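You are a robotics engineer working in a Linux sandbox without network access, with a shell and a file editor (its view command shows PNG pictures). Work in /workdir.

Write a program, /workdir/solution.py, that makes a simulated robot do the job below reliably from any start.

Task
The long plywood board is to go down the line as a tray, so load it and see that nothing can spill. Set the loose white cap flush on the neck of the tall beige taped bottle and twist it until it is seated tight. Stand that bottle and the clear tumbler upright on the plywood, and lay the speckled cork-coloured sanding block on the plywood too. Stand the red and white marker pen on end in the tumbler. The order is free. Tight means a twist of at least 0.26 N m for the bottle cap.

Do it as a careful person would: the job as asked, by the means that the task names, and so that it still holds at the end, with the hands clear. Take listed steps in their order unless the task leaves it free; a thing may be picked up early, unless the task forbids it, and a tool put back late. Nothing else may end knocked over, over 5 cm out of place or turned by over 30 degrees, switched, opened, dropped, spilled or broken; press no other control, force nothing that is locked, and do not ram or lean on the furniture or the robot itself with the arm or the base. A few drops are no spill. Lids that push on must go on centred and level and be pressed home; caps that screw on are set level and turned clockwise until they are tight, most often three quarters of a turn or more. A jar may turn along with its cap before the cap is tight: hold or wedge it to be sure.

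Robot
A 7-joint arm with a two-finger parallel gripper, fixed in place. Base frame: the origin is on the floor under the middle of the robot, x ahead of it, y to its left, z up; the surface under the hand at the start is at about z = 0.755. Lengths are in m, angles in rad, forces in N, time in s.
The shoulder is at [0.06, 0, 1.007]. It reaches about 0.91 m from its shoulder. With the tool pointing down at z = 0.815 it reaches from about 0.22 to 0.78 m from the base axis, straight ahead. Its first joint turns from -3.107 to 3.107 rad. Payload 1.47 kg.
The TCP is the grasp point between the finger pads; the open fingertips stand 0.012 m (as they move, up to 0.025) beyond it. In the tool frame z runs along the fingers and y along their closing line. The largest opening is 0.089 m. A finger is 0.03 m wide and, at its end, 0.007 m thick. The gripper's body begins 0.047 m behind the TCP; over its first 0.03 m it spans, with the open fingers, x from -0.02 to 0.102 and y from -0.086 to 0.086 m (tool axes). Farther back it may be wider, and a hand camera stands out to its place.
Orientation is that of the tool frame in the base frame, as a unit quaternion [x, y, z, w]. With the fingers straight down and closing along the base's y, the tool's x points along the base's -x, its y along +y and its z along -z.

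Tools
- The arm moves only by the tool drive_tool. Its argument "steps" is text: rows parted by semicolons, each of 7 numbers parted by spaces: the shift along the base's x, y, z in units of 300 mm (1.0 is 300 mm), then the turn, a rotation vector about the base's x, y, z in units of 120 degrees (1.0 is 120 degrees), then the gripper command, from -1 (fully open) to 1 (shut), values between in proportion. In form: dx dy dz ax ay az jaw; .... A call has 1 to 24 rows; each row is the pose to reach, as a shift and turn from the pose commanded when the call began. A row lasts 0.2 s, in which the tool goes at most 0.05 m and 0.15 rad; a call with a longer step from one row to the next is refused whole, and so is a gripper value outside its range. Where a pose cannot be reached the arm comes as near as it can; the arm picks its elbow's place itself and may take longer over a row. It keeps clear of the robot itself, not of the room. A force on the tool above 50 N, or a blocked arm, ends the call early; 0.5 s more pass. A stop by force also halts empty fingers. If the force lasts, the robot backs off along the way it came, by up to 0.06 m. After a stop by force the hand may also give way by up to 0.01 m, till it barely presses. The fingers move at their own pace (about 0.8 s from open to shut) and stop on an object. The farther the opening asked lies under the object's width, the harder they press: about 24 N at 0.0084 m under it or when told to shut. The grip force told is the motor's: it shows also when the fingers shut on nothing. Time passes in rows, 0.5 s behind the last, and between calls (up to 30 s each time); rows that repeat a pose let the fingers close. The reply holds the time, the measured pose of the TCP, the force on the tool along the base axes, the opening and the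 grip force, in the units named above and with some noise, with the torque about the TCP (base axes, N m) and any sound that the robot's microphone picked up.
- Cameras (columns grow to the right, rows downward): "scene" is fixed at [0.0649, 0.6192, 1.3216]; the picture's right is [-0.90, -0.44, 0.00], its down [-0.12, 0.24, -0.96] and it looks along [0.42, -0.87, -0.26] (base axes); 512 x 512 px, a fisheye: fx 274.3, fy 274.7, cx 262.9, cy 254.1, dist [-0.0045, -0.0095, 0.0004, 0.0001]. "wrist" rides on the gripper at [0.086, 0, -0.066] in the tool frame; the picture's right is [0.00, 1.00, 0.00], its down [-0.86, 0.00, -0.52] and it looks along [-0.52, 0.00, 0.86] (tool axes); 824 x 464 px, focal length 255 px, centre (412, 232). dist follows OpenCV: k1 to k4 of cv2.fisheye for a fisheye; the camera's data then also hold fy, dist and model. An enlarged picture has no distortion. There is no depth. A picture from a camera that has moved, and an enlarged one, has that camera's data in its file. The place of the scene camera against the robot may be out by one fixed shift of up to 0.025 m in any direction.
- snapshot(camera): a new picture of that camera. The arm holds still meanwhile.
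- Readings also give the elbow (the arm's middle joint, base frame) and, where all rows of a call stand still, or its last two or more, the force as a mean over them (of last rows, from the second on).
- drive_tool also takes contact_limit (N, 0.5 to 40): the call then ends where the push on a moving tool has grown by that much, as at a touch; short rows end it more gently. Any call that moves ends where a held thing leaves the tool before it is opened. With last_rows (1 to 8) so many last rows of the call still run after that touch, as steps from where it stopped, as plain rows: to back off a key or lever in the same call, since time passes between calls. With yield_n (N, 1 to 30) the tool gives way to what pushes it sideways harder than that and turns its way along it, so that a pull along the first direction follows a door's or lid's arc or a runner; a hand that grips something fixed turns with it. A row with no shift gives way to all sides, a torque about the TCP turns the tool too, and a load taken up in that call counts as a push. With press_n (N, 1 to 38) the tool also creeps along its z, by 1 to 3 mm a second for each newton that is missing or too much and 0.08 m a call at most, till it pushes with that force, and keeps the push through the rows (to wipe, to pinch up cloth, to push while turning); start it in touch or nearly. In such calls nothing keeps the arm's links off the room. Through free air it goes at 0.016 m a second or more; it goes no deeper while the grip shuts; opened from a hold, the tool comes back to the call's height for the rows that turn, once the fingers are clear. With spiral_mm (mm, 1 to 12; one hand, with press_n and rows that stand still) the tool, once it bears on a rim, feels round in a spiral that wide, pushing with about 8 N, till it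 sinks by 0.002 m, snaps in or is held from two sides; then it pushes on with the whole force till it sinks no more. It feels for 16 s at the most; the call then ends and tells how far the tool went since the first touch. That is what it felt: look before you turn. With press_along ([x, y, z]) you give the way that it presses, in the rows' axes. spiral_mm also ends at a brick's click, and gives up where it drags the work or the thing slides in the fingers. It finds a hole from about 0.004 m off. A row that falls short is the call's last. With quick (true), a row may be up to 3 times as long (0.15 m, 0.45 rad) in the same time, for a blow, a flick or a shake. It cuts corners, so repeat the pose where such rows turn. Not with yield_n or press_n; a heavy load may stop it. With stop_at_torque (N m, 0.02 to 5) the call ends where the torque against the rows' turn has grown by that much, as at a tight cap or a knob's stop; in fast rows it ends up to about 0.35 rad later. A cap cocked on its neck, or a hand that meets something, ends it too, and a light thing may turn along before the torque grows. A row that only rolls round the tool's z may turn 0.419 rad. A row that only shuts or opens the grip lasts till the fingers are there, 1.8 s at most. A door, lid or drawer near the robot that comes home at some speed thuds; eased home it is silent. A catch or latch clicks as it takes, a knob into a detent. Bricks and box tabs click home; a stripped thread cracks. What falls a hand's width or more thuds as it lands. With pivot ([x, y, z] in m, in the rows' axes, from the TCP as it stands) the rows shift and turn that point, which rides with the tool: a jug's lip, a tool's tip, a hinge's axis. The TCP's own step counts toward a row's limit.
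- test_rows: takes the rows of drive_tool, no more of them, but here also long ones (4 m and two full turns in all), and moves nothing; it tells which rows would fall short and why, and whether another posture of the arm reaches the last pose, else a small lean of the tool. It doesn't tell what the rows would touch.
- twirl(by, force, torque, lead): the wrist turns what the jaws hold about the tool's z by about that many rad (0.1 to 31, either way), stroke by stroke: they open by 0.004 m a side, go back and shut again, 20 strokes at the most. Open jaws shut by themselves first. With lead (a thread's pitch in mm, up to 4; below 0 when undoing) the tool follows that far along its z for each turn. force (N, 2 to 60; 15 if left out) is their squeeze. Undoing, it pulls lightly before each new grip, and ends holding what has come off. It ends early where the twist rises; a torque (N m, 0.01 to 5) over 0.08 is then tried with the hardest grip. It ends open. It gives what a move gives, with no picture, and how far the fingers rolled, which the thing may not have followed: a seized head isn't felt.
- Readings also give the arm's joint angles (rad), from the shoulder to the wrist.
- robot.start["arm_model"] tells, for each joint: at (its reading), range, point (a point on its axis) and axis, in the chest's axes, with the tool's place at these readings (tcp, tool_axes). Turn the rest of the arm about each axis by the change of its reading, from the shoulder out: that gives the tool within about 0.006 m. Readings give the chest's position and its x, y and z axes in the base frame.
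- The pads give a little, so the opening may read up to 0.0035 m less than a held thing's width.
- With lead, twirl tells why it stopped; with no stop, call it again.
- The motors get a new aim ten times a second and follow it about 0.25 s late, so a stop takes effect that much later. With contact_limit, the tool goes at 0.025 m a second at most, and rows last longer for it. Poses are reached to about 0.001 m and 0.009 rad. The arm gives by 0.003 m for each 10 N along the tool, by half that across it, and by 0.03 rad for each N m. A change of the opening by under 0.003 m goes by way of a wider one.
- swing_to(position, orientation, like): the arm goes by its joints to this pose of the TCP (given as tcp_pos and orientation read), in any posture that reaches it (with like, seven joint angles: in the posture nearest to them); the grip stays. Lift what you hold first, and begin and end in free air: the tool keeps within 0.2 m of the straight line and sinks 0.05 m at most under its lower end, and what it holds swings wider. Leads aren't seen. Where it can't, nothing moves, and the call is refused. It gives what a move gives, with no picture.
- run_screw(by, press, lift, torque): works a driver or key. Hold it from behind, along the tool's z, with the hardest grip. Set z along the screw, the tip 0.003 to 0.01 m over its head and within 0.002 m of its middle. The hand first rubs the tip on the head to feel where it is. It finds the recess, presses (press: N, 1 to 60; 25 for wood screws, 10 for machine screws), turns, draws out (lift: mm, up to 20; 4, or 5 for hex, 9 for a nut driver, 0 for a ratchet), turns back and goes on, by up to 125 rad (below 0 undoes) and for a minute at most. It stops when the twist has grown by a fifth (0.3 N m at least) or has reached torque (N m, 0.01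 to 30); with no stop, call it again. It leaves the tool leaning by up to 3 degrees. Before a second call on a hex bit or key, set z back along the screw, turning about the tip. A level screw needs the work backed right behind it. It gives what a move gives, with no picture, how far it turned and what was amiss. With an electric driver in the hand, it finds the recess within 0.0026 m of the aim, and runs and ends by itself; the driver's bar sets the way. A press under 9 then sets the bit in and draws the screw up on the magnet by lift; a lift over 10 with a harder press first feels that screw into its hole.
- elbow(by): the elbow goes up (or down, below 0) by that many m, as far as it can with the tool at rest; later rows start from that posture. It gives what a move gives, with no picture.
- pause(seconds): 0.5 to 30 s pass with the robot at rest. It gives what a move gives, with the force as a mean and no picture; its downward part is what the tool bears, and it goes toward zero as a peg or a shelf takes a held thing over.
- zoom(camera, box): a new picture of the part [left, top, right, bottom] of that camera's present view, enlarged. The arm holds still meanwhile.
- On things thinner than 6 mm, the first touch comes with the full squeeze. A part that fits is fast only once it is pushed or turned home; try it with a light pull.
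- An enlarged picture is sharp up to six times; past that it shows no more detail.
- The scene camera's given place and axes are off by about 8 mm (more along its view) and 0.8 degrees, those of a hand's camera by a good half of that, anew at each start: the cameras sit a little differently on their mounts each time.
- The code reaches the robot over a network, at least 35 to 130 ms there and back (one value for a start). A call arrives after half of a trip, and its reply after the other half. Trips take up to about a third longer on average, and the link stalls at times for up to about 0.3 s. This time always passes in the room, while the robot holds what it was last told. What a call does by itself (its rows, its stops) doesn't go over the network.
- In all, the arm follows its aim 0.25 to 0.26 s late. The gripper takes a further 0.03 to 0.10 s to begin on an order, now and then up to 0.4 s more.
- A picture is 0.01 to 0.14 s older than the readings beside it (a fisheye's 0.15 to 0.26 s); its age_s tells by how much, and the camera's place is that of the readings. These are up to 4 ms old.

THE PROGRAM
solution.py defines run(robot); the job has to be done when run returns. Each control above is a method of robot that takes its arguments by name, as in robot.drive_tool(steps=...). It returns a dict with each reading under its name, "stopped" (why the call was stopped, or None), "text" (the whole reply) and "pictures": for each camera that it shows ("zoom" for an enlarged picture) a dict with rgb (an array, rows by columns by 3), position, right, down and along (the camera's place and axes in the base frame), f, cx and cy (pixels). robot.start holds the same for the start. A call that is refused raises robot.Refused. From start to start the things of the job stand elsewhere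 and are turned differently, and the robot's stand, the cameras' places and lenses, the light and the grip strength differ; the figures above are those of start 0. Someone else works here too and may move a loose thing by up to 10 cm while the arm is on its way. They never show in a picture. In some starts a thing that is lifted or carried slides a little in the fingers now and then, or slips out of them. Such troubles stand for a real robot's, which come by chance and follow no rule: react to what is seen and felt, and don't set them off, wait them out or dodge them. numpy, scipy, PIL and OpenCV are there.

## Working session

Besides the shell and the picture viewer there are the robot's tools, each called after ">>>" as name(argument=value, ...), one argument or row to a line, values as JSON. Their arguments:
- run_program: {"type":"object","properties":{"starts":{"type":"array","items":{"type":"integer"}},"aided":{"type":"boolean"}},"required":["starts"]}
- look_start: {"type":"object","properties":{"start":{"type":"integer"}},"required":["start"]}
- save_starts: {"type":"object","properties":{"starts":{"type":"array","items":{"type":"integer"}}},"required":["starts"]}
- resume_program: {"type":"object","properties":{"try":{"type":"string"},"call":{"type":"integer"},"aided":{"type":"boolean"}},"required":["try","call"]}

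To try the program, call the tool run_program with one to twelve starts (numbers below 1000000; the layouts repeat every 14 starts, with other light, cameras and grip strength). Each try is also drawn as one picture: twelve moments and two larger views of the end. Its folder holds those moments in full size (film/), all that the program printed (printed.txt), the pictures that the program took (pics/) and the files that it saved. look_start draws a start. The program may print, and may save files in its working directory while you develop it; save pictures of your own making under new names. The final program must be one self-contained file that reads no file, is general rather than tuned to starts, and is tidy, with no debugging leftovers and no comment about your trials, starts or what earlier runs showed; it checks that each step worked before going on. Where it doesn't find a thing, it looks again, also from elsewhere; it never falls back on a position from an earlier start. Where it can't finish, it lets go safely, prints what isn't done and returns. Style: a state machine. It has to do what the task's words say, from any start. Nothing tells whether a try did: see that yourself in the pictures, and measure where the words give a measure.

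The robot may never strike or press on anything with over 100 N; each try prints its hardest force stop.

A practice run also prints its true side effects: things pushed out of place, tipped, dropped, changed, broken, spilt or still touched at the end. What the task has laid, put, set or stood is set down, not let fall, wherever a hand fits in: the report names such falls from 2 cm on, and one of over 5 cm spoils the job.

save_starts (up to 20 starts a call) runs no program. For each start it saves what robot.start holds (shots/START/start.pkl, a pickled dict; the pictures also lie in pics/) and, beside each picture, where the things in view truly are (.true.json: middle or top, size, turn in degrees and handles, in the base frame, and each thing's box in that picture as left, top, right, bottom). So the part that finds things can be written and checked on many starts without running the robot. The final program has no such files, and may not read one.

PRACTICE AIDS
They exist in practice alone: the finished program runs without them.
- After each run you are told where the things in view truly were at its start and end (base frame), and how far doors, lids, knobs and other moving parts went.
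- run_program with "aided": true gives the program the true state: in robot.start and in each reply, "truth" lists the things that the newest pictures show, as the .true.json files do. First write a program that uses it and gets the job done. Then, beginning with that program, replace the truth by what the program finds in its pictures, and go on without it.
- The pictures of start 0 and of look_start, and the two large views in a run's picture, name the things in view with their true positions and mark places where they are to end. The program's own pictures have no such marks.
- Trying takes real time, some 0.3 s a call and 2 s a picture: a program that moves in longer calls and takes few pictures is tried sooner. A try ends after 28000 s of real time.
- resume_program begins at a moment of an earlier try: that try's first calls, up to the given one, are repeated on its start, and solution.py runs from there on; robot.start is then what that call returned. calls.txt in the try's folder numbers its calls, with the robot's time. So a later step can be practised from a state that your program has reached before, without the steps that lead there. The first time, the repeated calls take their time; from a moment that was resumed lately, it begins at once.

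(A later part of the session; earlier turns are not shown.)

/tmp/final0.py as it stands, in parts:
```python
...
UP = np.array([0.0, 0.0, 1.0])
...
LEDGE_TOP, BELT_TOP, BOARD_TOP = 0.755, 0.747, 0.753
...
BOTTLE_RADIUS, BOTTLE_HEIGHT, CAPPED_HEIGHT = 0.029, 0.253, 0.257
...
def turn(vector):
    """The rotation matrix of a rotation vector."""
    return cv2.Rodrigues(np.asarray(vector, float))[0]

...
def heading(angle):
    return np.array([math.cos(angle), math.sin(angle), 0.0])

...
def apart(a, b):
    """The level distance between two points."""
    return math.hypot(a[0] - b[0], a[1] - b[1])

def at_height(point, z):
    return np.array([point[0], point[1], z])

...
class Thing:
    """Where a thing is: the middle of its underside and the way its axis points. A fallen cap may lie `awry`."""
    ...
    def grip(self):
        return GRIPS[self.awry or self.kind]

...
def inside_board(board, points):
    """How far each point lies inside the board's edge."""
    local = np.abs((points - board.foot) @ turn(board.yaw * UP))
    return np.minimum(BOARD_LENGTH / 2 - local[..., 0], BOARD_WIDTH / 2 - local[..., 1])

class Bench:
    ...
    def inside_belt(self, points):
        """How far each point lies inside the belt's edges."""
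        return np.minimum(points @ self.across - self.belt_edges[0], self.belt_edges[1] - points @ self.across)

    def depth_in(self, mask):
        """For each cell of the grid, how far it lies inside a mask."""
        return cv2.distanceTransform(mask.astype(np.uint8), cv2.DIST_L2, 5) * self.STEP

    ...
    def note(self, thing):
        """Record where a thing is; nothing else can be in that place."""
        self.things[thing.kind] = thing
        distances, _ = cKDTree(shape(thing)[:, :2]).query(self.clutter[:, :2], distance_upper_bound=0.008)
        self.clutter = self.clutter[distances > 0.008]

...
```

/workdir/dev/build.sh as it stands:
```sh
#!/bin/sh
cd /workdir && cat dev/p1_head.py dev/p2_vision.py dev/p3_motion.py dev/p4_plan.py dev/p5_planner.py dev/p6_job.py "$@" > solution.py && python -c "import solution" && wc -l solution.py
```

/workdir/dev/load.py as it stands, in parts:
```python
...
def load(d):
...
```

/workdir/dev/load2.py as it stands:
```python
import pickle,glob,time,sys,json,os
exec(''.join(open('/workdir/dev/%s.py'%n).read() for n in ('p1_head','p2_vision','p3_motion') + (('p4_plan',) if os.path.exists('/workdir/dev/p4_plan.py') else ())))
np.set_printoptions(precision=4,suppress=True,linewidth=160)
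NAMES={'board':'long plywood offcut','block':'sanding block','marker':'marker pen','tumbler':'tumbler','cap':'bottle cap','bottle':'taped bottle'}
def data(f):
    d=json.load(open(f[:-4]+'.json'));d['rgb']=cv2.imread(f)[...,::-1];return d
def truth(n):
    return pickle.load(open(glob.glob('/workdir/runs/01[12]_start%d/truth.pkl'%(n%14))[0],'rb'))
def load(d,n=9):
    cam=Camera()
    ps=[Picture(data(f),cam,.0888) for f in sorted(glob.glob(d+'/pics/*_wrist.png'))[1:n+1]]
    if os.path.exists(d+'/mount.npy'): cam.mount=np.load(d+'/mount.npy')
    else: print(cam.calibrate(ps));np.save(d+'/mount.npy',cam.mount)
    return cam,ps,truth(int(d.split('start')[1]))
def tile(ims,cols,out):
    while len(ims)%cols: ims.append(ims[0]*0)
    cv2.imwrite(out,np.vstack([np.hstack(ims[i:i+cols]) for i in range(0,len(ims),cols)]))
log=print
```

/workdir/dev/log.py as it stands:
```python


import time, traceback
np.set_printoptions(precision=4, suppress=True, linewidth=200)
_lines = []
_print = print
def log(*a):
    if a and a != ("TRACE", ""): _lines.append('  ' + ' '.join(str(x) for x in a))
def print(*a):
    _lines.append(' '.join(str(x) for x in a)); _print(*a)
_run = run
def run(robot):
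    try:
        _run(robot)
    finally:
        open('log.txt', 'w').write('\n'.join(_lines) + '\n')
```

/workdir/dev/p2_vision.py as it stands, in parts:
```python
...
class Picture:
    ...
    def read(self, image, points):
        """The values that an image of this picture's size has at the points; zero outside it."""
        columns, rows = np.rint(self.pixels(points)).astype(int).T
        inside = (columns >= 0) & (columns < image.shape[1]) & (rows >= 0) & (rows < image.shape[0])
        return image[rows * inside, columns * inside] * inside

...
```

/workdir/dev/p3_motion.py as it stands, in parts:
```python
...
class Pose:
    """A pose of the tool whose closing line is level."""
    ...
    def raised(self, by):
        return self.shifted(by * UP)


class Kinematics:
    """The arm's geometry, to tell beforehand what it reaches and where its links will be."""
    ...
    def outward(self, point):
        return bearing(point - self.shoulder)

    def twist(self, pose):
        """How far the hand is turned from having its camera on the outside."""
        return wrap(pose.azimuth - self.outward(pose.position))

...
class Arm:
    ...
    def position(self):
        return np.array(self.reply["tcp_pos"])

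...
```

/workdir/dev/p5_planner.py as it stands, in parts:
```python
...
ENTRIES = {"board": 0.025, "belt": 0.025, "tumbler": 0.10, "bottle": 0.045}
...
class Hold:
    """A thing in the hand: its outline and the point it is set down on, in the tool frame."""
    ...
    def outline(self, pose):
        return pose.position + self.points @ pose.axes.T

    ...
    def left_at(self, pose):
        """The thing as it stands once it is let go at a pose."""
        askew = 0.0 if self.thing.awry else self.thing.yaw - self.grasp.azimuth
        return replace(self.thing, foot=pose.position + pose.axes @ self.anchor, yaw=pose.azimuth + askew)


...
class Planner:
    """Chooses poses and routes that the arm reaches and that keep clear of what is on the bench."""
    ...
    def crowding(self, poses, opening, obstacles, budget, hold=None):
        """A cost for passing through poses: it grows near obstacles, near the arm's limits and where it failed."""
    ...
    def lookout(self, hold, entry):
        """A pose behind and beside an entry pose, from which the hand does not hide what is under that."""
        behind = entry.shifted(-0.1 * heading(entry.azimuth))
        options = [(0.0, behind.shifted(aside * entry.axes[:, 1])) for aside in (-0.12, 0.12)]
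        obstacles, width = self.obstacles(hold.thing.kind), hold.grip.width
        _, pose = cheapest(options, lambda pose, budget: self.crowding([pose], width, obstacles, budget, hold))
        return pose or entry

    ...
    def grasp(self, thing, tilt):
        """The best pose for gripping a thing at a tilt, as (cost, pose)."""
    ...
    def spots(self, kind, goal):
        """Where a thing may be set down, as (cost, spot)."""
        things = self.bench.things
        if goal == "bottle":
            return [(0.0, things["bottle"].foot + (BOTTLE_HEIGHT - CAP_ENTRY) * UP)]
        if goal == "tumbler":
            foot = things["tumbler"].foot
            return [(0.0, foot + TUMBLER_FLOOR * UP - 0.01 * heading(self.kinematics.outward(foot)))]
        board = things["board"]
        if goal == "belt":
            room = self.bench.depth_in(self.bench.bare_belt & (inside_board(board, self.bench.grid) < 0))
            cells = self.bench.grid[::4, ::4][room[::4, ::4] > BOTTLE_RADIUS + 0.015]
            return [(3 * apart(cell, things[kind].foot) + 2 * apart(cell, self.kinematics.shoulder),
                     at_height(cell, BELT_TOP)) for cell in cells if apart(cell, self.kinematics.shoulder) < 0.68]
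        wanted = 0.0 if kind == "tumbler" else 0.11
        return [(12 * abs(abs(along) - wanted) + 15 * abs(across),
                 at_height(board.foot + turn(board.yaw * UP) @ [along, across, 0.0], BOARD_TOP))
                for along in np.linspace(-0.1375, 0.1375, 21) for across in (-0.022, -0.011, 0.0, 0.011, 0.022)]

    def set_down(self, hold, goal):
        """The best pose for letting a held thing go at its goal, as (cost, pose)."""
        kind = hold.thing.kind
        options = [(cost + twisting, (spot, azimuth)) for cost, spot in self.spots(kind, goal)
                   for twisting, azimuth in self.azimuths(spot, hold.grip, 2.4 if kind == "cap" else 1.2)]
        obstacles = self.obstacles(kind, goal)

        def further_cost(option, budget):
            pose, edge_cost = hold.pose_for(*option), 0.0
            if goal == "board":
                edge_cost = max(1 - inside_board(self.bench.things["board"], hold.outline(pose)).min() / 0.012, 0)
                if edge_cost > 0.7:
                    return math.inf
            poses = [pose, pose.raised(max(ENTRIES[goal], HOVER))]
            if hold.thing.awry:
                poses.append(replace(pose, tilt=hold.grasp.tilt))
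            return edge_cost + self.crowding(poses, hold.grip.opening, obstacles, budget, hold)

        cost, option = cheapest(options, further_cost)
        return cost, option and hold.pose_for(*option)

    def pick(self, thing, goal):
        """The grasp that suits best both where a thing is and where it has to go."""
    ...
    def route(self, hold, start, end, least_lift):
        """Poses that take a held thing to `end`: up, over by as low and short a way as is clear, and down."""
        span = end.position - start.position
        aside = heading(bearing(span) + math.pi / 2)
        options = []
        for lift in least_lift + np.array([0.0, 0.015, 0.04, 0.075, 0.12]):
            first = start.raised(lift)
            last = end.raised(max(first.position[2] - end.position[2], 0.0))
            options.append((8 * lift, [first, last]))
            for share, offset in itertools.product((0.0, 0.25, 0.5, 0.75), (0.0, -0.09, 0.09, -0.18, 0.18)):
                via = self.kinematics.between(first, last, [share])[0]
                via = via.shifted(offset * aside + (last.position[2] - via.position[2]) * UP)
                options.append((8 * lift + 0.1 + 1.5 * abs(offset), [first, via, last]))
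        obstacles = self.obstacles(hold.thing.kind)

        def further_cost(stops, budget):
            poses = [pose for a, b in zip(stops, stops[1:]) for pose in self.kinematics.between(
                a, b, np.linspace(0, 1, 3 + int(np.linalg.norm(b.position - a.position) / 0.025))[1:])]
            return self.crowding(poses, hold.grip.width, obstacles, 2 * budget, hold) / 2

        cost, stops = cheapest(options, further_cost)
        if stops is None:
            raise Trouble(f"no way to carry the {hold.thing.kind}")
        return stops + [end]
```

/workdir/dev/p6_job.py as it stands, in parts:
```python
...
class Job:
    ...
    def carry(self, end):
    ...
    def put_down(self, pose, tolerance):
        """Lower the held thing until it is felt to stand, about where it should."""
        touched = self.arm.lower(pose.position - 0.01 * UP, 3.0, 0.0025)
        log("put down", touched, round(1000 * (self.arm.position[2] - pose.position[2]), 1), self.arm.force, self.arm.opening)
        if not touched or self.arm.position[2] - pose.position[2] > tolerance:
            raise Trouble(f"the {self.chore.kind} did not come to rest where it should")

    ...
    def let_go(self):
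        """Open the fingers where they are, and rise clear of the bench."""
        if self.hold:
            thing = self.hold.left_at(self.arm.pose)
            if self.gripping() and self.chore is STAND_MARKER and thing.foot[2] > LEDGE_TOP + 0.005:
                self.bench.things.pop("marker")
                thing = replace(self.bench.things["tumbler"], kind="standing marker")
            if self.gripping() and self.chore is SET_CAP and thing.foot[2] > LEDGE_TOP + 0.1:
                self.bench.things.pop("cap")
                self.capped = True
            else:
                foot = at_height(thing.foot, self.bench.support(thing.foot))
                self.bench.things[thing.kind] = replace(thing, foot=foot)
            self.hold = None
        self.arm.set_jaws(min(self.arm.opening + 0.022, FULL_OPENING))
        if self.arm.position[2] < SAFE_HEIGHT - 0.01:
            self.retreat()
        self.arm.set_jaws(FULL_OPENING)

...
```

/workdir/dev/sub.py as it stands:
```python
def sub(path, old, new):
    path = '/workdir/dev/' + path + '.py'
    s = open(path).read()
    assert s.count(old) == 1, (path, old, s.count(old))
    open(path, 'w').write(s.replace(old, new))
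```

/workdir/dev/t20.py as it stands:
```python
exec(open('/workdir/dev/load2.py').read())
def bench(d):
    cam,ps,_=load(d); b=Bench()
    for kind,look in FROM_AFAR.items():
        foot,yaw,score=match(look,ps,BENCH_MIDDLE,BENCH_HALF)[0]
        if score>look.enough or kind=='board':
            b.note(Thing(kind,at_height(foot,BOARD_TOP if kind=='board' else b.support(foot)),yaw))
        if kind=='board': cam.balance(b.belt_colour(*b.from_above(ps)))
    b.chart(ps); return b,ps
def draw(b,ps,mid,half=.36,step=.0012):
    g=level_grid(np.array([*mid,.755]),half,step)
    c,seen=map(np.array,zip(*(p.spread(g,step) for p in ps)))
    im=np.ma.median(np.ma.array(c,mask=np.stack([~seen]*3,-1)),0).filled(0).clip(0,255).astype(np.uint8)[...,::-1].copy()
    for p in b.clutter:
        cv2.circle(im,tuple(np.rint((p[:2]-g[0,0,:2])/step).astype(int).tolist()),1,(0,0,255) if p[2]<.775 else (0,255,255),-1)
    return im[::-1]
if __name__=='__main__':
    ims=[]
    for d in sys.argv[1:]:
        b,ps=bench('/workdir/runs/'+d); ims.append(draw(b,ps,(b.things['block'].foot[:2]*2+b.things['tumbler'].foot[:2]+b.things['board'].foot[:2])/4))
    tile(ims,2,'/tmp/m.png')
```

View /tmp/m.png

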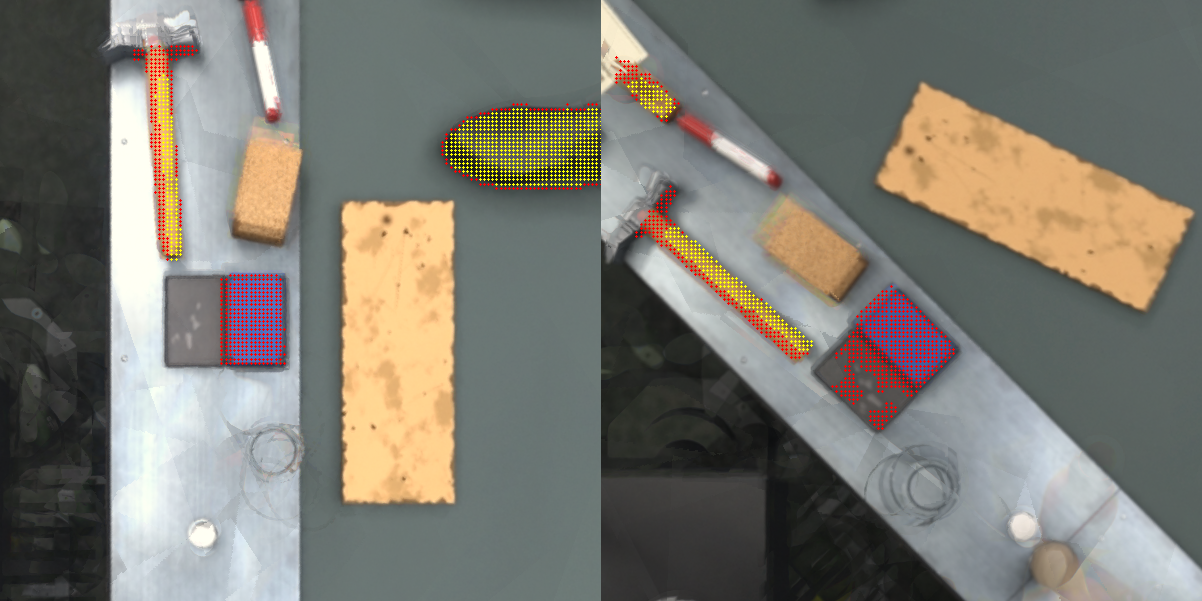

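```bash
cd /workdir; cat > dev/t21.py <<'EOF'
exec(open('/workdir/dev/t20.py').read().split("if __name__")[0])
exec(open('/workdir/dev/p5_planner.py').read())
K=Kinematics(pickle.load(open(sorted(glob.glob('/workdir/shots/*/start.pkl'))[0],'rb')))
if __name__=='__main__':
    b,ps=bench('/workdir/runs/032_start66')
    b.note(Thing('block',np.array([.681,.098,.753]),math.radians(177)))
    b.note(Thing('tumbler',np.array([.532,.09,.755])))
    P=Planner(K,b); g=P.pick(b.things['tumbler'],'board'); h=Hold(b.things['tumbler'],g)
    c,e=P.set_down(h,'board'); print(g,e)
    _c=cheapest
    def cheapest(o,f):
        def ff(s,bud):
            r=f(s,bud); print([p.position.round(3).tolist() for p in s],round(r,2)); return r
        return _c(o,ff)
    print(P.route(h,g,e.raised(.025),.025))
    print(b.clutter[(abs(b.clutter[:,0]-.52)<.006)&(abs(b.clutter[:,1]-.2)<.012)])
EOF
python dev/t21.py | cut -c1-200
```

```text
Pose(position=array([0.532 , 0.09  , 0.8268]), azimuth=np.float64(0.1884162093521568), tilt=np.float64(0.0)) Pose(position=array([0.68  , 0.2087, 0.8248]), azimuth=np.float64(0.3246501566508687), tilt
[[0.532, 0.09, 0.852], [0.68, 0.209, 0.852]] 5.7
[[0.532, 0.09, 0.852], [0.532, 0.09, 0.852], [0.68, 0.209, 0.852]] inf
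[[0.532, 0.09, 0.852], [0.569, 0.12, 0.852], [0.68, 0.209, 0.852]] inf
[[0.532, 0.09, 0.852], [0.606, 0.149, 0.852], [0.68, 0.209, 0.852]] inf
[[0.532, 0.09, 0.852], [0.643, 0.179, 0.852], [0.68, 0.209, 0.852]] inf
[[0.532, 0.09, 0.867], [0.68, 0.209, 0.867]] 1.11
[[0.532, 0.09, 0.867], [0.532, 0.09, 0.867], [0.68, 0.209, 0.867]] inf
[[0.532, 0.09, 0.867], [0.569, 0.12, 0.867], [0.68, 0.209, 0.867]] inf
[[0.532, 0.09, 0.867], [0.606, 0.149, 0.867], [0.68, 0.209, 0.867]] inf
[[0.532, 0.09, 0.867], [0.643, 0.179, 0.867], [0.68, 0.209, 0.867]] inf
[[0.532, 0.09, 0.852], [0.588, 0.02, 0.852], [0.68, 0.209, 0.852]] inf
[[0.532, 0.09, 0.852], [0.476, 0.16, 0.852], [0.68, 0.209, 0.852]] 0.0
[Pose(position=array([0.532 , 0.09  , 0.8518]), azimuth=np.float64(0.1884162093521568), tilt=np.float64(0.0)), Pose(position=array([0.4757, 0.1602, 0.8518]), azimuth=np.float64(0.1884162093521568), ti
[[0.515 0.195 0.762]
 [0.52  0.195 0.762]
 [0.525 0.195 0.762]
 [0.515 0.2   0.762]
 [0.52  0.2   0.762]
 [0.525 0.2   0.762]
 [0.515 0.205 0.762]
 [0.52  0.205 0.762]
 [0.525 0.205 0.762]
 [0.515 0.21  0.762]
 [0.52  0.21  0.762]
 [0.525 0.21  0.762]]
```

```bash
cd /workdir; cat > /tmp/ed3.py <<'EOF'
import sys; sys.path.insert(0, 'dev')
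from sub import sub
P = 'p6_job'
sub('p4_plan', '(shade < -0.15))] = 0.02\n', '(shade < -0.15))] = 0.025\n')
sub('p5_planner', '''    def high_over(self, pose):''', '''    def beside_bottle(self, hold):
        """A low pose near the bottle and away from the bench's edge, from which the held cap can go straight up."""
        start, obstacles = hold.grasp.raised(0.025), self.obstacles("cap")
        middle, options = at_height(self.bench.things["bottle"].foot, start.position[2]), []
        for distance, angle in itertools.product((0.13, 0.15, 0.18, 0.21), np.arange(0.0, 2 * math.pi, 0.25)):
            place = middle + distance * heading(angle)
            cost = 2 * distance + 2 * apart(place, start.position) + 8 * max(0.06 - self.bench.inside_belt(place), 0)
            options.append((cost, Pose(place, self.kinematics.outward(place) + self.kinematics.twist(start), start.tilt)))
        _, pose = cheapest(options, lambda pose, budget: self.crowding(
            [pose.raised(by) for by in np.linspace(0, BOTTLE_HEIGHT, 5)], hold.grip.width, obstacles, budget, hold))
        return pose or start

    def high_over(self, pose):''')
sub(P, '''        goal = self.chore.goal
        for _ in range(4):
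''', '''        goal = self.chore.goal
        if goal == "bottle":
            self.carry(self.planner.beside_bottle(self.hold))
        for _ in range(4):
''')
sub(P, 'self.put_down(pose, 0.02)', 'self.put_down(pose)')
sub(P, 'self.put_down(self.hold.grasp, 0.03)', 'self.put_down(self.hold.grasp)')
sub(P, 'def put_down(self, pose, tolerance):', 'def put_down(self, pose):')
sub(P, '''        """Lower the held thing until it is felt to stand, about where it should."""''', '''        """Lower the held thing until it is felt to stand; that may be early if it has slid in the fingers."""''')
sub(P, 'pose.position[2] > tolerance:', 'pose.position[2] > 0.03:')
EOF
python /tmp/ed3.py
cat > dev/t22.py <<'EOF'
exec(open('/workdir/dev/t21.py').read().split("\nif __name__")[0])
for d in sorted(glob.glob('/workdir/runs/031_start5*')+glob.glob('/workdir/runs/032*'))[:14]:
    b,ps=bench(d); P=Planner(K,b); t0=time.time(); out=[]
    for kind,goal in (('block','board'),('tumbler','board'),('marker','tumbler'),('bottle','belt'),('cap','bottle')):
        g=P.pick(b.things[kind],goal); h=Hold(b.things[kind],g); c,e=P.set_down(h,goal); en=e.raised(ENTRIES[goal])
        lift=lambda s:max(LEDGE_TOP+.025-h.outline(s)[:,2].min(),0)
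        if kind=='cap':
            m=P.beside_bottle(h); r=P.route(h,g,m,lift(g))+P.route(h,m,en,lift(m))
            out.append('cap in %.3f dist %.2f %s'%(b.inside_belt(m.position),apart(m.position,en.position),[p.position.round(2).tolist() for p in r]))
        else:
            r=P.route(h,g,P.lookout(h,en) if kind=='marker' else en,lift(g)); out.append('%s %d/%.0f'%(kind[:3],len(r),1000*(r[0].position[2]-g.position[2])))
        if kind=='marker': b.things.pop('marker'); b.things['standing marker']=replace(b.things['tumbler'],kind='standing marker')
        elif kind!='cap': b.things[kind]=h.left_at(e)
    print(d[-2:],*out)
EOF
python dev/t22.py | grep -v True | cut -c1-330
```

```text
52 blo 3/40 tum 3/65 mar 3/25 bot 3/25 cap in 0.059 dist 0.13 [[0.45, -0.01, 0.81], [0.63, -0.09, 0.81], [0.63, -0.09, 0.81], [0.63, -0.09, 0.81], [0.63, -0.09, 1.06], [0.62, -0.22, 1.06], [0.62, -0.22, 1.06]]
53 blo 3/25 tum 3/40 mar 3/25 bot 3/25 cap in 0.086 dist 0.13 [[0.3, -0.18, 0.93], [0.32, 0.03, 0.93], [0.5, -0.08, 0.93], [0.5, -0.08, 0.81], [0.5, -0.08, 0.81], [0.5, -0.08, 1.07], [0.46, -0.2, 1.07], [0.46, -0.2, 1.07]]
54 blo 3/40 tum 3/65 mar 3/25 bot 3/25 cap in 0.054 dist 0.13 [[0.3, -0.22, 0.81], [0.4, -0.1, 0.81], [0.47, -0.17, 0.81], [0.47, -0.17, 0.81], [0.47, -0.17, 0.81], [0.47, -0.17, 1.06], [0.46, -0.3, 1.06], [0.46, -0.3, 1.06]]
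55 blo 3/40 tum 3/25 mar 3/25 bot 3/25 cap in 0.052 dist 0.13 [[0.43, 0.13, 0.81], [0.49, 0.05, 0.81], [0.65, 0.15, 0.81], [0.65, 0.15, 0.81], [0.65, 0.15, 0.81], [0.63, 0.17, 1.06], [0.56, 0.24, 1.06], [0.56, 0.24, 1.06]]
56 blo 3/40 tum 3/25 mar 3/25 bot 3/25 cap in 0.062 dist 0.13 [[0.38, 0.18, 0.81], [0.5, 0.32, 0.81], [0.5, 0.32, 0.81], [0.5, 0.32, 0.81], [0.5, 0.32, 1.06], [0.58, 0.22, 1.06], [0.58, 0.22, 1.06]]
57 blo 3/25 tum 3/40 mar 3/25 bot 3/25 cap in 0.067 dist 0.13 [[0.46, 0.17, 0.81], [0.38, 0.21, 0.81], [0.54, 0.36, 0.81], [0.54, 0.36, 0.81], [0.54, 0.36, 0.81], [0.54, 0.36, 1.06], [0.62, 0.26, 1.06], [0.62, 0.26, 1.06]]
58 blo 3/25 tum 3/40 mar 3/25 bot 3/25 cap in 0.060 dist 0.13 [[0.5, 0.21, 0.81], [0.41, 0.27, 0.81], [0.52, 0.44, 0.81], [0.52, 0.44, 0.81], [0.52, 0.44, 0.81], [0.52, 0.44, 1.07], [0.6, 0.34, 1.07], [0.6, 0.34, 1.07]]
59 blo 3/25 tum 3/25 mar 3/25 bot 3/25 cap in 0.069 dist 0.13 [[0.4, -0.25, 0.81], [0.41, -0.14, 0.81], [0.59, -0.15, 0.81], [0.59, -0.15, 0.81], [0.59, -0.15, 0.81], [0.59, -0.15, 1.06], [0.58, -0.28, 1.06], [0.58, -0.28, 1.06]]
60 blo 3/40 tum 3/65 mar 3/25 bot 3/25 cap in 0.063 dist 0.13 [[0.44, 0.12, 0.81], [0.37, 0.19, 0.81], [0.5, 0.32, 0.81], [0.5, 0.32, 0.81], [0.5, 0.32, 0.81], [0.5, 0.32, 1.06], [0.58, 0.22, 1.06], [0.58, 0.22, 1.06]]
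61 blo 3/25 tum 3/25 mar 3/25 bot 3/25 cap in 0.081 dist 0.13 [[0.3, -0.19, 0.93], [0.27, -0.01, 0.93], [0.5, -0.1, 0.93], [0.5, -0.1, 0.81], [0.5, -0.1, 0.81], [0.5, -0.1, 1.07], [0.46, -0.22, 1.07], [0.46, -0.22, 1.07]]
62 blo 3/40 tum 3/65 mar 3/25 bot 3/25 cap in 0.064 dist 0.13 [[0.42, 0.15, 0.81], [0.52, 0.3, 0.81], [0.52, 0.3, 0.81], [0.52, 0.3, 0.81], [0.52, 0.3, 1.06], [0.6, 0.2, 1.06], [0.6, 0.2, 1.06]]
63 blo 3/25 tum 3/65 mar 3/25 bot 3/25 cap in 0.081 dist 0.13 [[0.3, -0.25, 0.81], [0.41, -0.09, 0.81], [0.5, -0.14, 0.81], [0.5, -0.14, 0.81], [0.5, -0.14, 0.81], [0.49, -0.17, 1.06], [0.46, -0.26, 1.06], [0.46, -0.26, 1.06]]
64 blo 3/25 tum 3/40 mar 3/25 bot 3/25 cap in 0.062 dist 0.13 [[0.41, 0.15, 0.81], [0.34, 0.23, 0.81], [0.48, 0.34, 0.81], [0.48, 0.34, 0.81], [0.48, 0.34, 0.81], [0.48, 0.34, 1.06], [0.56, 0.24, 1.06], [0.56, 0.24, 1.06]]
65 blo 3/25 tum 3/40 mar 3/25 bot 3/25 cap in 0.071 dist 0.13 [[0.48, 0.16, 0.81], [0.39, 0.18, 0.81], [0.54, 0.36, 0.81], [0.54, 0.36, 0.81], [0.54, 0.36, 0.81], [0.54, 0.36, 1.06], [0.62, 0.26, 1.06], [0.62, 0.26, 1.06]]
```

```bash
cd /workdir; cat > /tmp/ed4.py <<'EOF'
import sys; sys.path.insert(0, 'dev')
from sub import sub
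P = 'p5_planner'
s = open('dev/p5_planner.py').read()
a, b = s.index('        board = things["board"]\n        if goal == "belt"'), s.index('    def set_down(')
s = s[:a] + '''        board, origin, shoulder = things["board"], things[kind].foot, self.kinematics.shoulder
        if goal == "belt":
            room = self.bench.depth_in(self.bench.bare_belt & (inside_board(board, self.bench.grid) < 0))
            cells = self.bench.grid[::4, ::4][room[::4, ::4] > BOTTLE_RADIUS + 0.015]
            cap = things["cap"].foot if kind == "bottle" and "cap" in things else shoulder
            return [(3 * apart(cell, origin) + 2 * apart(cell, shoulder) + 10 * max(0.22 - apart(cell, cap), 0),
                     at_height(cell, BELT_TOP)) for cell in cells if apart(cell, shoulder) < 0.68]
        wanted, spots = 0.0 if kind == "tumbler" else 0.11, []
        for along, across in itertools.product(np.linspace(-0.1375, 0.1375, 21), np.linspace(-0.022, 0.022, 5)):
            spot = at_height(board.foot + turn(board.yaw * UP) @ [along, across, 0.0], BOARD_TOP)
            spots.append((12 * abs(abs(along) - wanted) + 15 * abs(across) + 2 * apart(spot, origin), spot))
        return spots

''' + s[b:]
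open('dev/p5_planner.py', 'w').write(s)
sub(P, 'options.append((8 * lift, [first, last]))', 'options.append((16 * lift, [first, last]))')
sub(P, '(0.0, -0.09, 0.09, -0.18, 0.18)', '(0.0, -0.04, 0.04, -0.09, 0.09, -0.18, 0.18)')
sub(P, 'options.append((8 * lift + 0.1', 'options.append((16 * lift + 0.1')
sub(P, '''            options.append((cost, Pose(place, self.kinematics.outward(place) + self.kinematics.twist(start), start.tilt)))
''', '''            azimuth = self.kinematics.outward(place) + self.kinematics.twist(start)
            options.append((cost, Pose(place, azimuth, start.tilt)))
''')
EOF
python /tmp/ed4.py
python - <<'EOF'
s=open('/workdir/dev/t22.py').read()
s=s.replace("out.append('%s %d/%.0f'%(kind[:3],len(r),1000*(r[0].position[2]-g.position[2])))","out.append('%s %d/%.0f/t%.0f'%(kind[:3],len(r),1000*(r[0].position[2]-g.position[2]),math.degrees(g.tilt)))")
s=s.replace("[p.position.round(2).tolist() for p in r]))","[p.position.round(2).tolist() for p in r[:-4]]))")
s=s.replace("    print(d[-2:],*out)","    g=P.pick(b.things['bottle'],'board'); h=Hold(b.things['bottle'],g); c,e=P.set_down(h,'board'); r=P.route(h,g,e.raised(.025),.033); out.insert(4,'B %d/%.0f/t%.0f'%(len(r),1000*(r[0].position[2]-g.position[2]),math.degrees(g.tilt)))\n    print(d[-2:],*out,round(time.time()-t0))")
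open('/workdir/dev/t22.py','w').write(s)
EOF
python dev/t22.py | grep -v True | cut -c1-250
```

```text
52 blo 3/25/t15 tum 3/25/t0 mar 3/25/t-20 bot 3/25/t0 B 3/33/t20 cap in 0.059 dist 0.13 [[0.45, -0.01, 0.81], [0.63, -0.09, 0.81], [0.63, -0.09, 0.81]] 3
53 blo 3/25/t0 tum 3/40/t43 mar 3/25/t-10 bot 3/25/t0 B 4/33/t20 cap in 0.074 dist 0.13 [[0.3, -0.18, 0.81], [0.4, -0.13, 0.81], [0.49, -0.17, 0.81], [0.49, -0.17, 0.81]] 18
54 blo 4/25/t0 tum 4/40/t35 mar 3/25/t-10 bot 3/25/t0 B 4/33/t20 cap in 0.054 dist 0.13 [[0.3, -0.22, 0.81], [0.47, -0.25, 0.81], [0.47, -0.25, 0.81]] 26
55 blo 4/25/t0 tum 3/25/t15 mar 3/25/t-10 bot 3/25/t0 B 3/33/t35 cap in 0.066 dist 0.13 [[0.43, 0.13, 0.81], [0.58, 0.24, 0.81], [0.58, 0.24, 0.81]] 5
56 blo 4/25/t25 tum 3/25/t25 mar 3/25/t-10 bot 3/25/t0 B 3/33/t35 cap in 0.062 dist 0.13 [[0.38, 0.18, 0.81], [0.54, 0.28, 0.81], [0.54, 0.28, 0.81]] 9
57 blo 3/25/t0 tum 4/25/t0 mar 3/25/t-10 bot 3/25/t20 B 3/33/t20 cap in 0.065 dist 0.13 [[0.46, 0.17, 0.81], [0.6, 0.3, 0.81], [0.6, 0.3, 0.81]] 4
58 blo 3/25/t25 tum 4/25/t35 mar 3/25/t-20 bot 3/25/t0 B 4/33/t45 cap in 0.047 dist 0.13 [[0.5, 0.21, 0.81], [0.59, 0.35, 0.81], [0.59, 0.35, 0.81]] 12
59 blo 3/25/t15 tum 3/25/t25 mar 3/25/t-10 bot 4/25/t0 B 3/33/t45 cap in 0.065 dist 0.13 [[0.4, -0.25, 0.81], [0.58, -0.25, 0.81], [0.58, -0.25, 0.81]] 8
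60 blo 4/25/t0 tum 4/40/t0 mar 3/25/t-10 bot 3/25/t0 B 4/153/t20 cap in 0.063 dist 0.13 [[0.44, 0.12, 0.81], [0.58, 0.24, 0.81], [0.58, 0.24, 0.81]] 41
61 blo 3/25/t0 tum 3/25/t0 mar 3/25/t-10 bot 3/25/t0 B 3/33/t20 cap in 0.081 dist 0.13 [[0.3, -0.19, 0.81], [0.36, -0.16, 0.81], [0.5, -0.22, 0.81], [0.5, -0.22, 0.81]] 9
62 blo 4/25/t25 tum 4/40/t25 mar 3/25/t-10 bot 3/25/t0 B 4/33/t45 cap in 0.064 dist 0.13 [[0.42, 0.15, 0.81], [0.56, 0.26, 0.81], [0.56, 0.26, 0.81]] 26
63 blo 3/25/t0 tum 4/40/t35 mar 3/25/t-10 bot 4/25/t0 B 4/33/t35 cap in 0.077 dist 0.13 [[0.3, -0.25, 0.81], [0.5, -0.22, 0.81], [0.5, -0.22, 0.81]] 19
64 blo 3/25/t35 tum 3/40/t43 mar 3/25/t-10 bot 3/25/t0 B 3/33/t55 cap in 0.062 dist 0.13 [[0.41, 0.15, 0.81], [0.56, 0.26, 0.81], [0.56, 0.26, 0.81]] 13
65 blo 3/25/t35 tum 4/25/t0 mar 3/25/t-10 bot 4/25/t0 B 3/33/t35 cap in 0.057 dist 0.13 [[0.48, 0.16, 0.81], [0.59, 0.29, 0.81], [0.59, 0.29, 0.81]] 5
```

```bash
cd /workdir; cat > dev/t23.py <<'EOF'
exec(open('/workdir/dev/t21.py').read().split("\nif __name__")[0])
def plan(d):
    b,ps=bench(d); P=Planner(K,b); out=[]; mid=(b.things['tumbler'].foot[:2]+b.things['board'].foot[:2])/2
    im=draw(b,ps,mid,.45,.0018)[::-1].copy()
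    px=lambda p:tuple(np.rint((p[:2]-mid+.45)/.0018).astype(int).tolist())
    for kind,goal,col in (('block','board',(0,128,255)),('tumbler','board',(255,128,0)),('marker','tumbler',(255,0,255)),('bottle','belt',(0,255,0)),('cap','bottle',(255,255,255)),('bottle','board',(0,255,0))):
        t0=time.time()
        g=P.pick(b.things[kind],goal); h=Hold(b.things[kind],g); c,e=P.set_down(h,goal); en=e.raised(ENTRIES[goal])
        lift=lambda s:max(LEDGE_TOP+.025-h.outline(s)[:,2].min(),0)
        end=P.beside_bottle(h) if kind=='cap' else P.lookout(h,en) if kind=='marker' else en
        r=P.route(h,g,end,lift(g))
        out.append('%s %d/%.0f/t%.0f/%.0fs'%(kind[:3],len(r),1000*(r[0].position[2]-g.position[2]),math.degrees(g.tilt),time.time()-t0))
        cv2.polylines(im,[np.array([px(h.left_at(p).foot) for p in r])],False,col,2)
        cv2.polylines(im,[cv2.convexHull(np.array([px(p) for p in h.outline(e)]))],True,col,1)
        if kind=='marker': b.things.pop('marker'); b.things['standing marker']=replace(b.things['tumbler'],kind='standing marker')
        elif kind=='cap': b.things.pop('cap')
        else: b.things[kind]=h.left_at(e)
    im=im[::-1].copy(); cv2.putText(im,d[-2:],(5,20),0,.7,(0,255,255),2)
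    return im,d[-2:]+' '+' '.join(out)
if __name__=='__main__':
    from multiprocessing import Pool
    ds=sorted(glob.glob('/workdir/runs/031_start5*')+glob.glob('/workdir/runs/032*'))[:14]
    if sys.argv[1:]: ds=[d for d in ds if d[-2:] in sys.argv[1:]]
    cv2.setNumThreads(1)
    R=Pool(4).map(plan,ds); print('\n'.join(r[1] for r in R)); tile([r[0] for r in R],3,'/tmp/m.png')
EOF
nproc; OMP_NUM_THREADS=1 OPENBLAS_NUM_THREADS=1 python dev/t23.py 53 54 60 62 64 65 | grep -v True
```

```text
2
53 blo 3/25/t0/2s tum 3/40/t43/13s mar 3/25/t-10/1s bot 3/25/t0/4s cap 4/25/t-12/5s bot 4/33/t20/17s
54 blo 4/25/t0/3s tum 4/40/t35/18s mar 3/25/t-10/1s bot 3/25/t0/2s cap 3/25/t0/2s bot 4/33/t20/32s
60 blo 4/25/t0/3s tum 4/40/t0/11s mar 3/25/t-10/0s bot 3/25/t0/1s cap 3/25/t0/1s bot 4/153/t20/60s
62 blo 4/25/t25/6s tum 4/40/t25/16s mar 3/25/t-10/0s bot 3/25/t0/1s cap 3/25/t0/1s bot 4/33/t45/22s
64 blo 3/25/t35/2s tum 3/40/t43/8s mar 3/25/t-10/0s bot 3/25/t0/0s cap 3/25/t0/0s bot 3/33/t55/4s
65 blo 3/25/t35/1s tum 4/25/t0/4s mar 3/25/t-10/0s bot 4/25/t0/1s cap 3/25/t0/0s bot 3/33/t35/1s
```

View /tmp/m.png

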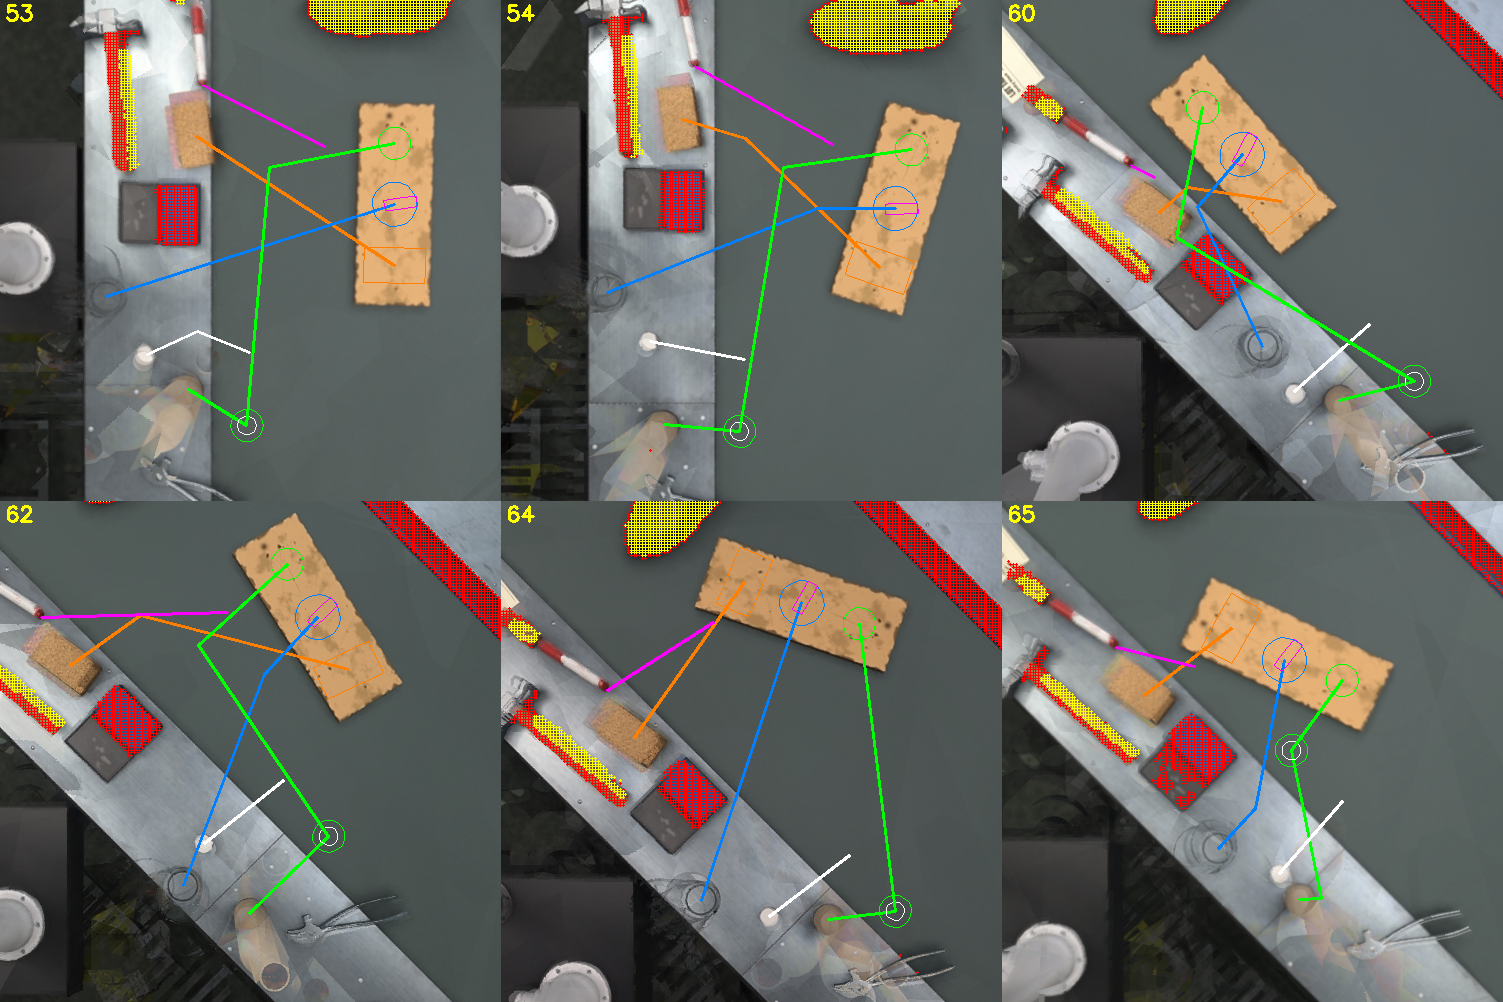

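```bash
cd /workdir; cat > /tmp/ed5.py <<'EOF'
import sys; sys.path.insert(0, 'dev')
from sub import sub
P = 'p5_planner'
s = open('dev/p5_planner.py').read()
a, b = s.index('        wanted, spots = 0.0 if'), s.index('    def set_down(')
s = s[:a] + '''        wanted = 0.0 if kind == "tumbler" else 0.11
        bottles_end = (things.get("bottle", board).foot - board.foot) @ heading(board.yaw)
        return [(12 * abs(abs(along) - wanted) + 15 * abs(across) + (kind == "block" and along * bottles_end > 0),
                 at_height(board.foot + turn(board.yaw * UP) @ [along, across, 0.0], BOARD_TOP))
                for along in np.linspace(-0.1375, 0.1375, 21) for across in np.linspace(-0.022, 0.022, 5)]

''' + s[b:]
open('dev/p5_planner.py', 'w').write(s)
sub(P, 'max(0.22 - apart(cell, cap), 0)', 'max(0.19 - apart(cell, cap), 0)')
sub(P, '''        """Where a thing may be set down, as (cost, spot)."""''', '''        """Where a thing may be set down, as (cost, spot).

        On the board, the tumbler gets the middle, the bottle the end that is nearer to it, and the block the other.
        """''')
sub(P, 'board, origin, shoulder = things["board"], things[kind].foot, self.kinematics.shoulder', 'board, shoulder = things["board"], self.kinematics.shoulder')
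sub(P, '''            return [(3 * apart(cell, origin) + 2 * apart(cell, shoulder) + 10 * max(0.19 - apart(cell, cap), 0),
                     at_height(cell, BELT_TOP)) for cell in cells if apart(cell, shoulder) < 0.68]''', '''            return [(3 * apart(cell, things[kind].foot) + 2 * apart(cell, shoulder)
                     + 10 * max(0.19 - apart(cell, cap), 0), at_height(cell, BELT_TOP))
                    for cell in cells if apart(cell, shoulder) < 0.68]''')
EOF
python /tmp/ed5.py; sed -i 's/Pool(4)/Pool(2)/; s/,3,.\/tmp\/m.png.)/,4 if len(R)>9 else 3,"\/tmp\/m.png")/' dev/t23.py; OMP_NUM_THREADS=1 OPENBLAS_NUM_THREADS=1 python dev/t23.py | grep -v True; python -c "
import cv2; im=cv2.imread('/tmp/m.png'); cv2.imwrite('/tmp/m.png',cv2.resize(im,None,fx=.75,fy=.75,interpolation=cv2.INTER_AREA))"
```

```text
52 blo 3/25/t15/1s tum 3/25/t0/0s mar 3/25/t-20/0s bot 3/25/t0/1s cap 3/25/t0/0s bot 3/33/t20/0s
53 blo 3/25/t15/1s tum 4/25/t43/5s mar 3/25/t-10/0s bot 3/25/t0/2s cap 4/25/t-12/3s bot 3/33/t20/1s
54 blo 3/25/t15/1s tum 3/25/t35/4s mar 3/25/t-10/0s bot 3/25/t0/1s cap 4/25/t0/1s bot 3/33/t20/1s
55 blo 4/25/t0/1s tum 3/25/t15/1s mar 3/25/t-10/0s bot 3/25/t0/1s cap 3/25/t0/1s bot 3/33/t35/1s
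56 blo 4/25/t25/1s tum 3/25/t25/3s mar 3/25/t-10/0s bot 3/25/t0/1s cap 3/25/t0/1s bot 3/33/t35/4s
57 blo 3/25/t0/0s tum 4/25/t0/1s mar 3/25/t-10/0s bot 3/25/t0/1s cap 4/25/t0/1s bot 3/33/t20/1s
58 blo 3/25/t25/2s tum 4/25/t35/3s mar 3/25/t-20/0s bot 3/25/t0/0s cap 3/25/t0/0s bot 3/33/t45/6s
59 blo 3/25/t15/1s tum 3/25/t25/2s mar 3/25/t-10/0s bot 3/25/t0/0s cap 4/25/t0/1s bot 3/33/t45/3s
60 blo 3/25/t0/1s tum 4/25/t0/2s mar 3/25/t-10/0s bot 3/25/t0/1s cap 4/25/t0/1s bot 3/33/t0/1s
61 blo 3/25/t0/0s tum 3/25/t0/2s mar 3/25/t-10/0s bot 3/25/t0/2s cap 4/25/t-12/2s bot 3/33/t20/2s
62 blo 3/25/t35/2s tum 3/40/t25/4s mar 3/25/t-10/0s bot 3/25/t0/1s cap 3/25/t0/1s bot 3/33/t35/1s
63 blo 3/25/t25/1s tum 4/25/t35/4s mar 3/25/t-10/0s bot 4/25/t0/2s cap 3/25/t0/1s bot 3/33/t20/2s
64 blo 3/25/t35/1s tum 3/40/t43/5s mar 3/25/t-10/0s bot 3/25/t0/0s cap 3/25/t0/0s bot 3/33/t55/4s
65 blo 3/25/t35/1s tum 4/25/t0/2s mar 3/25/t-10/0s bot 4/25/t0/1s cap 3/25/t0/0s bot 3/33/t35/1s
```

View /tmp/m.png

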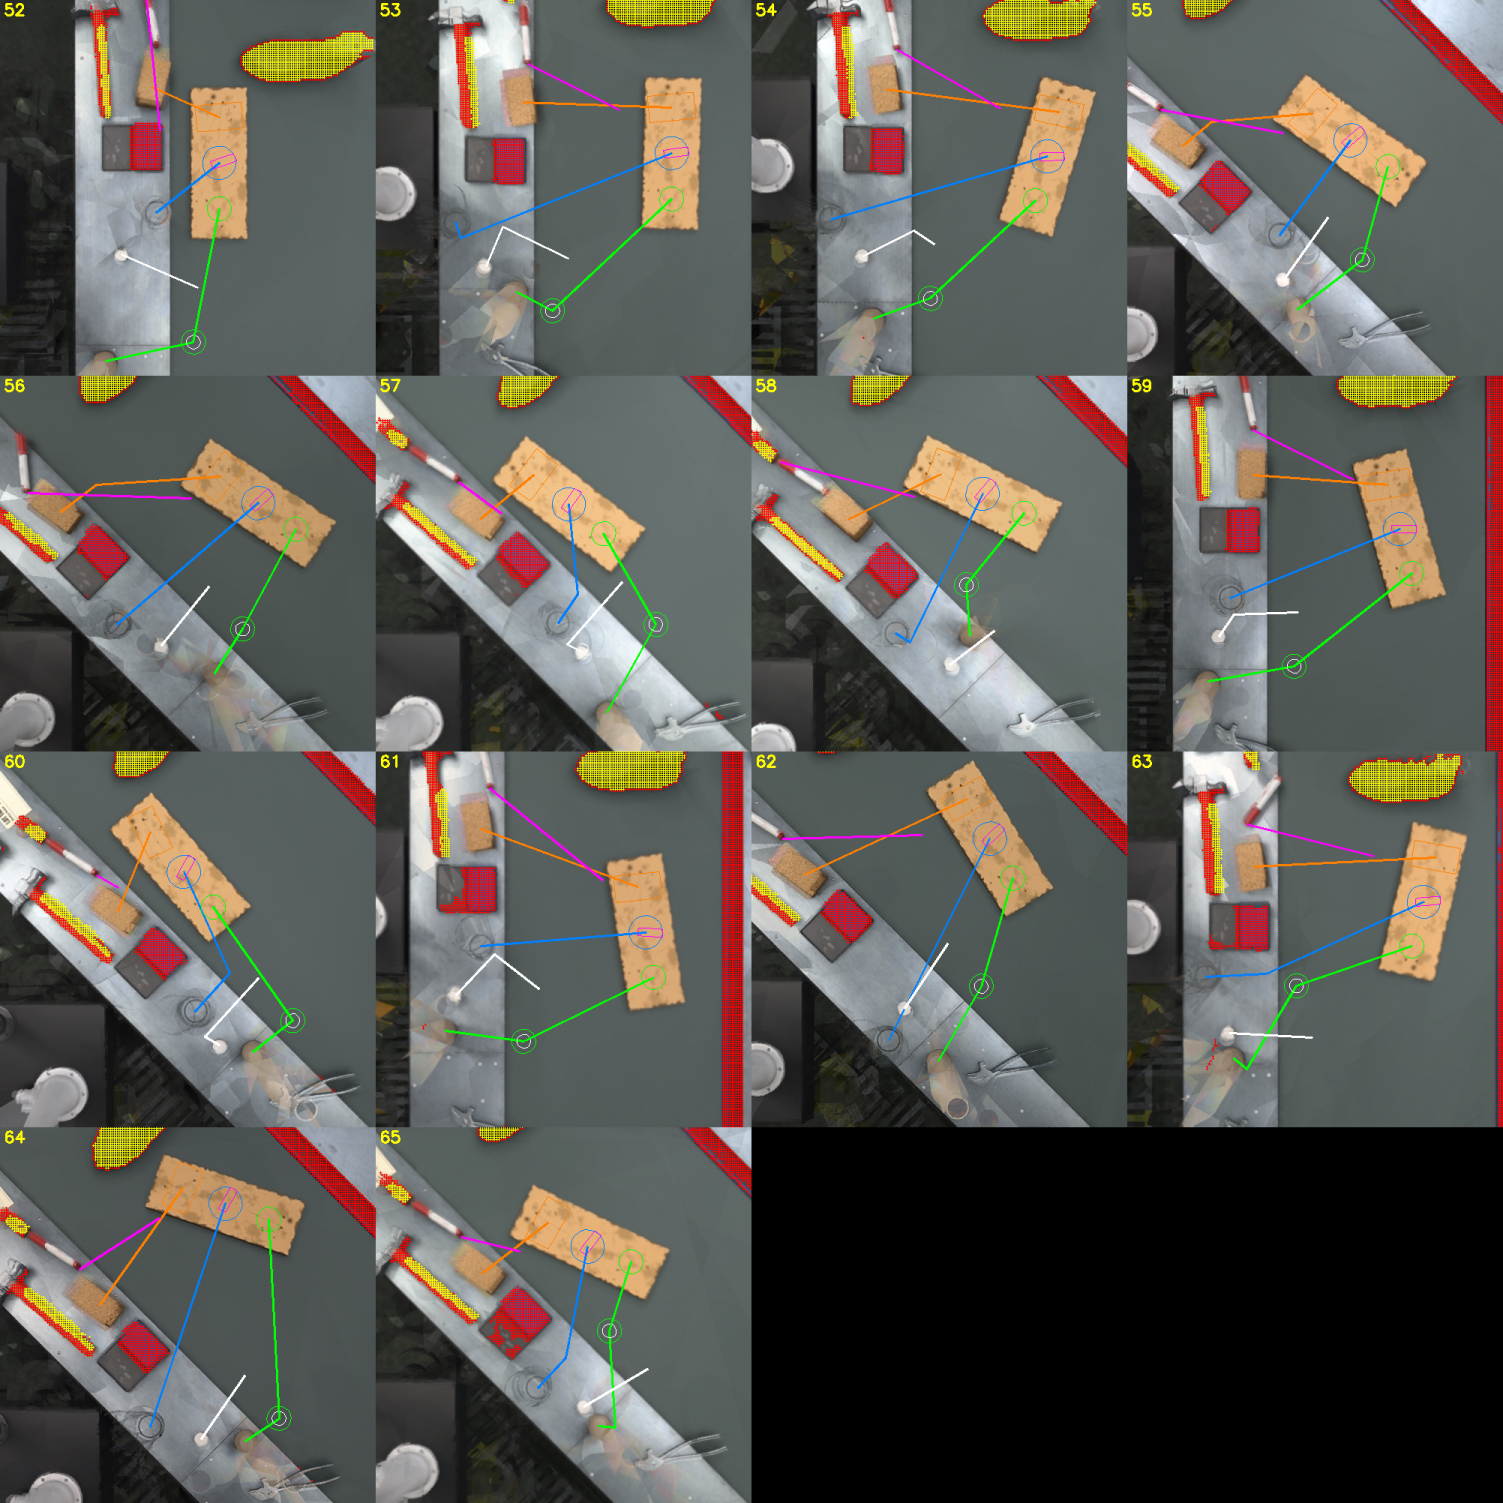

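```bash
cd /workdir; dev/build.sh dev/log.py
```

```text
1560 solution.py
```

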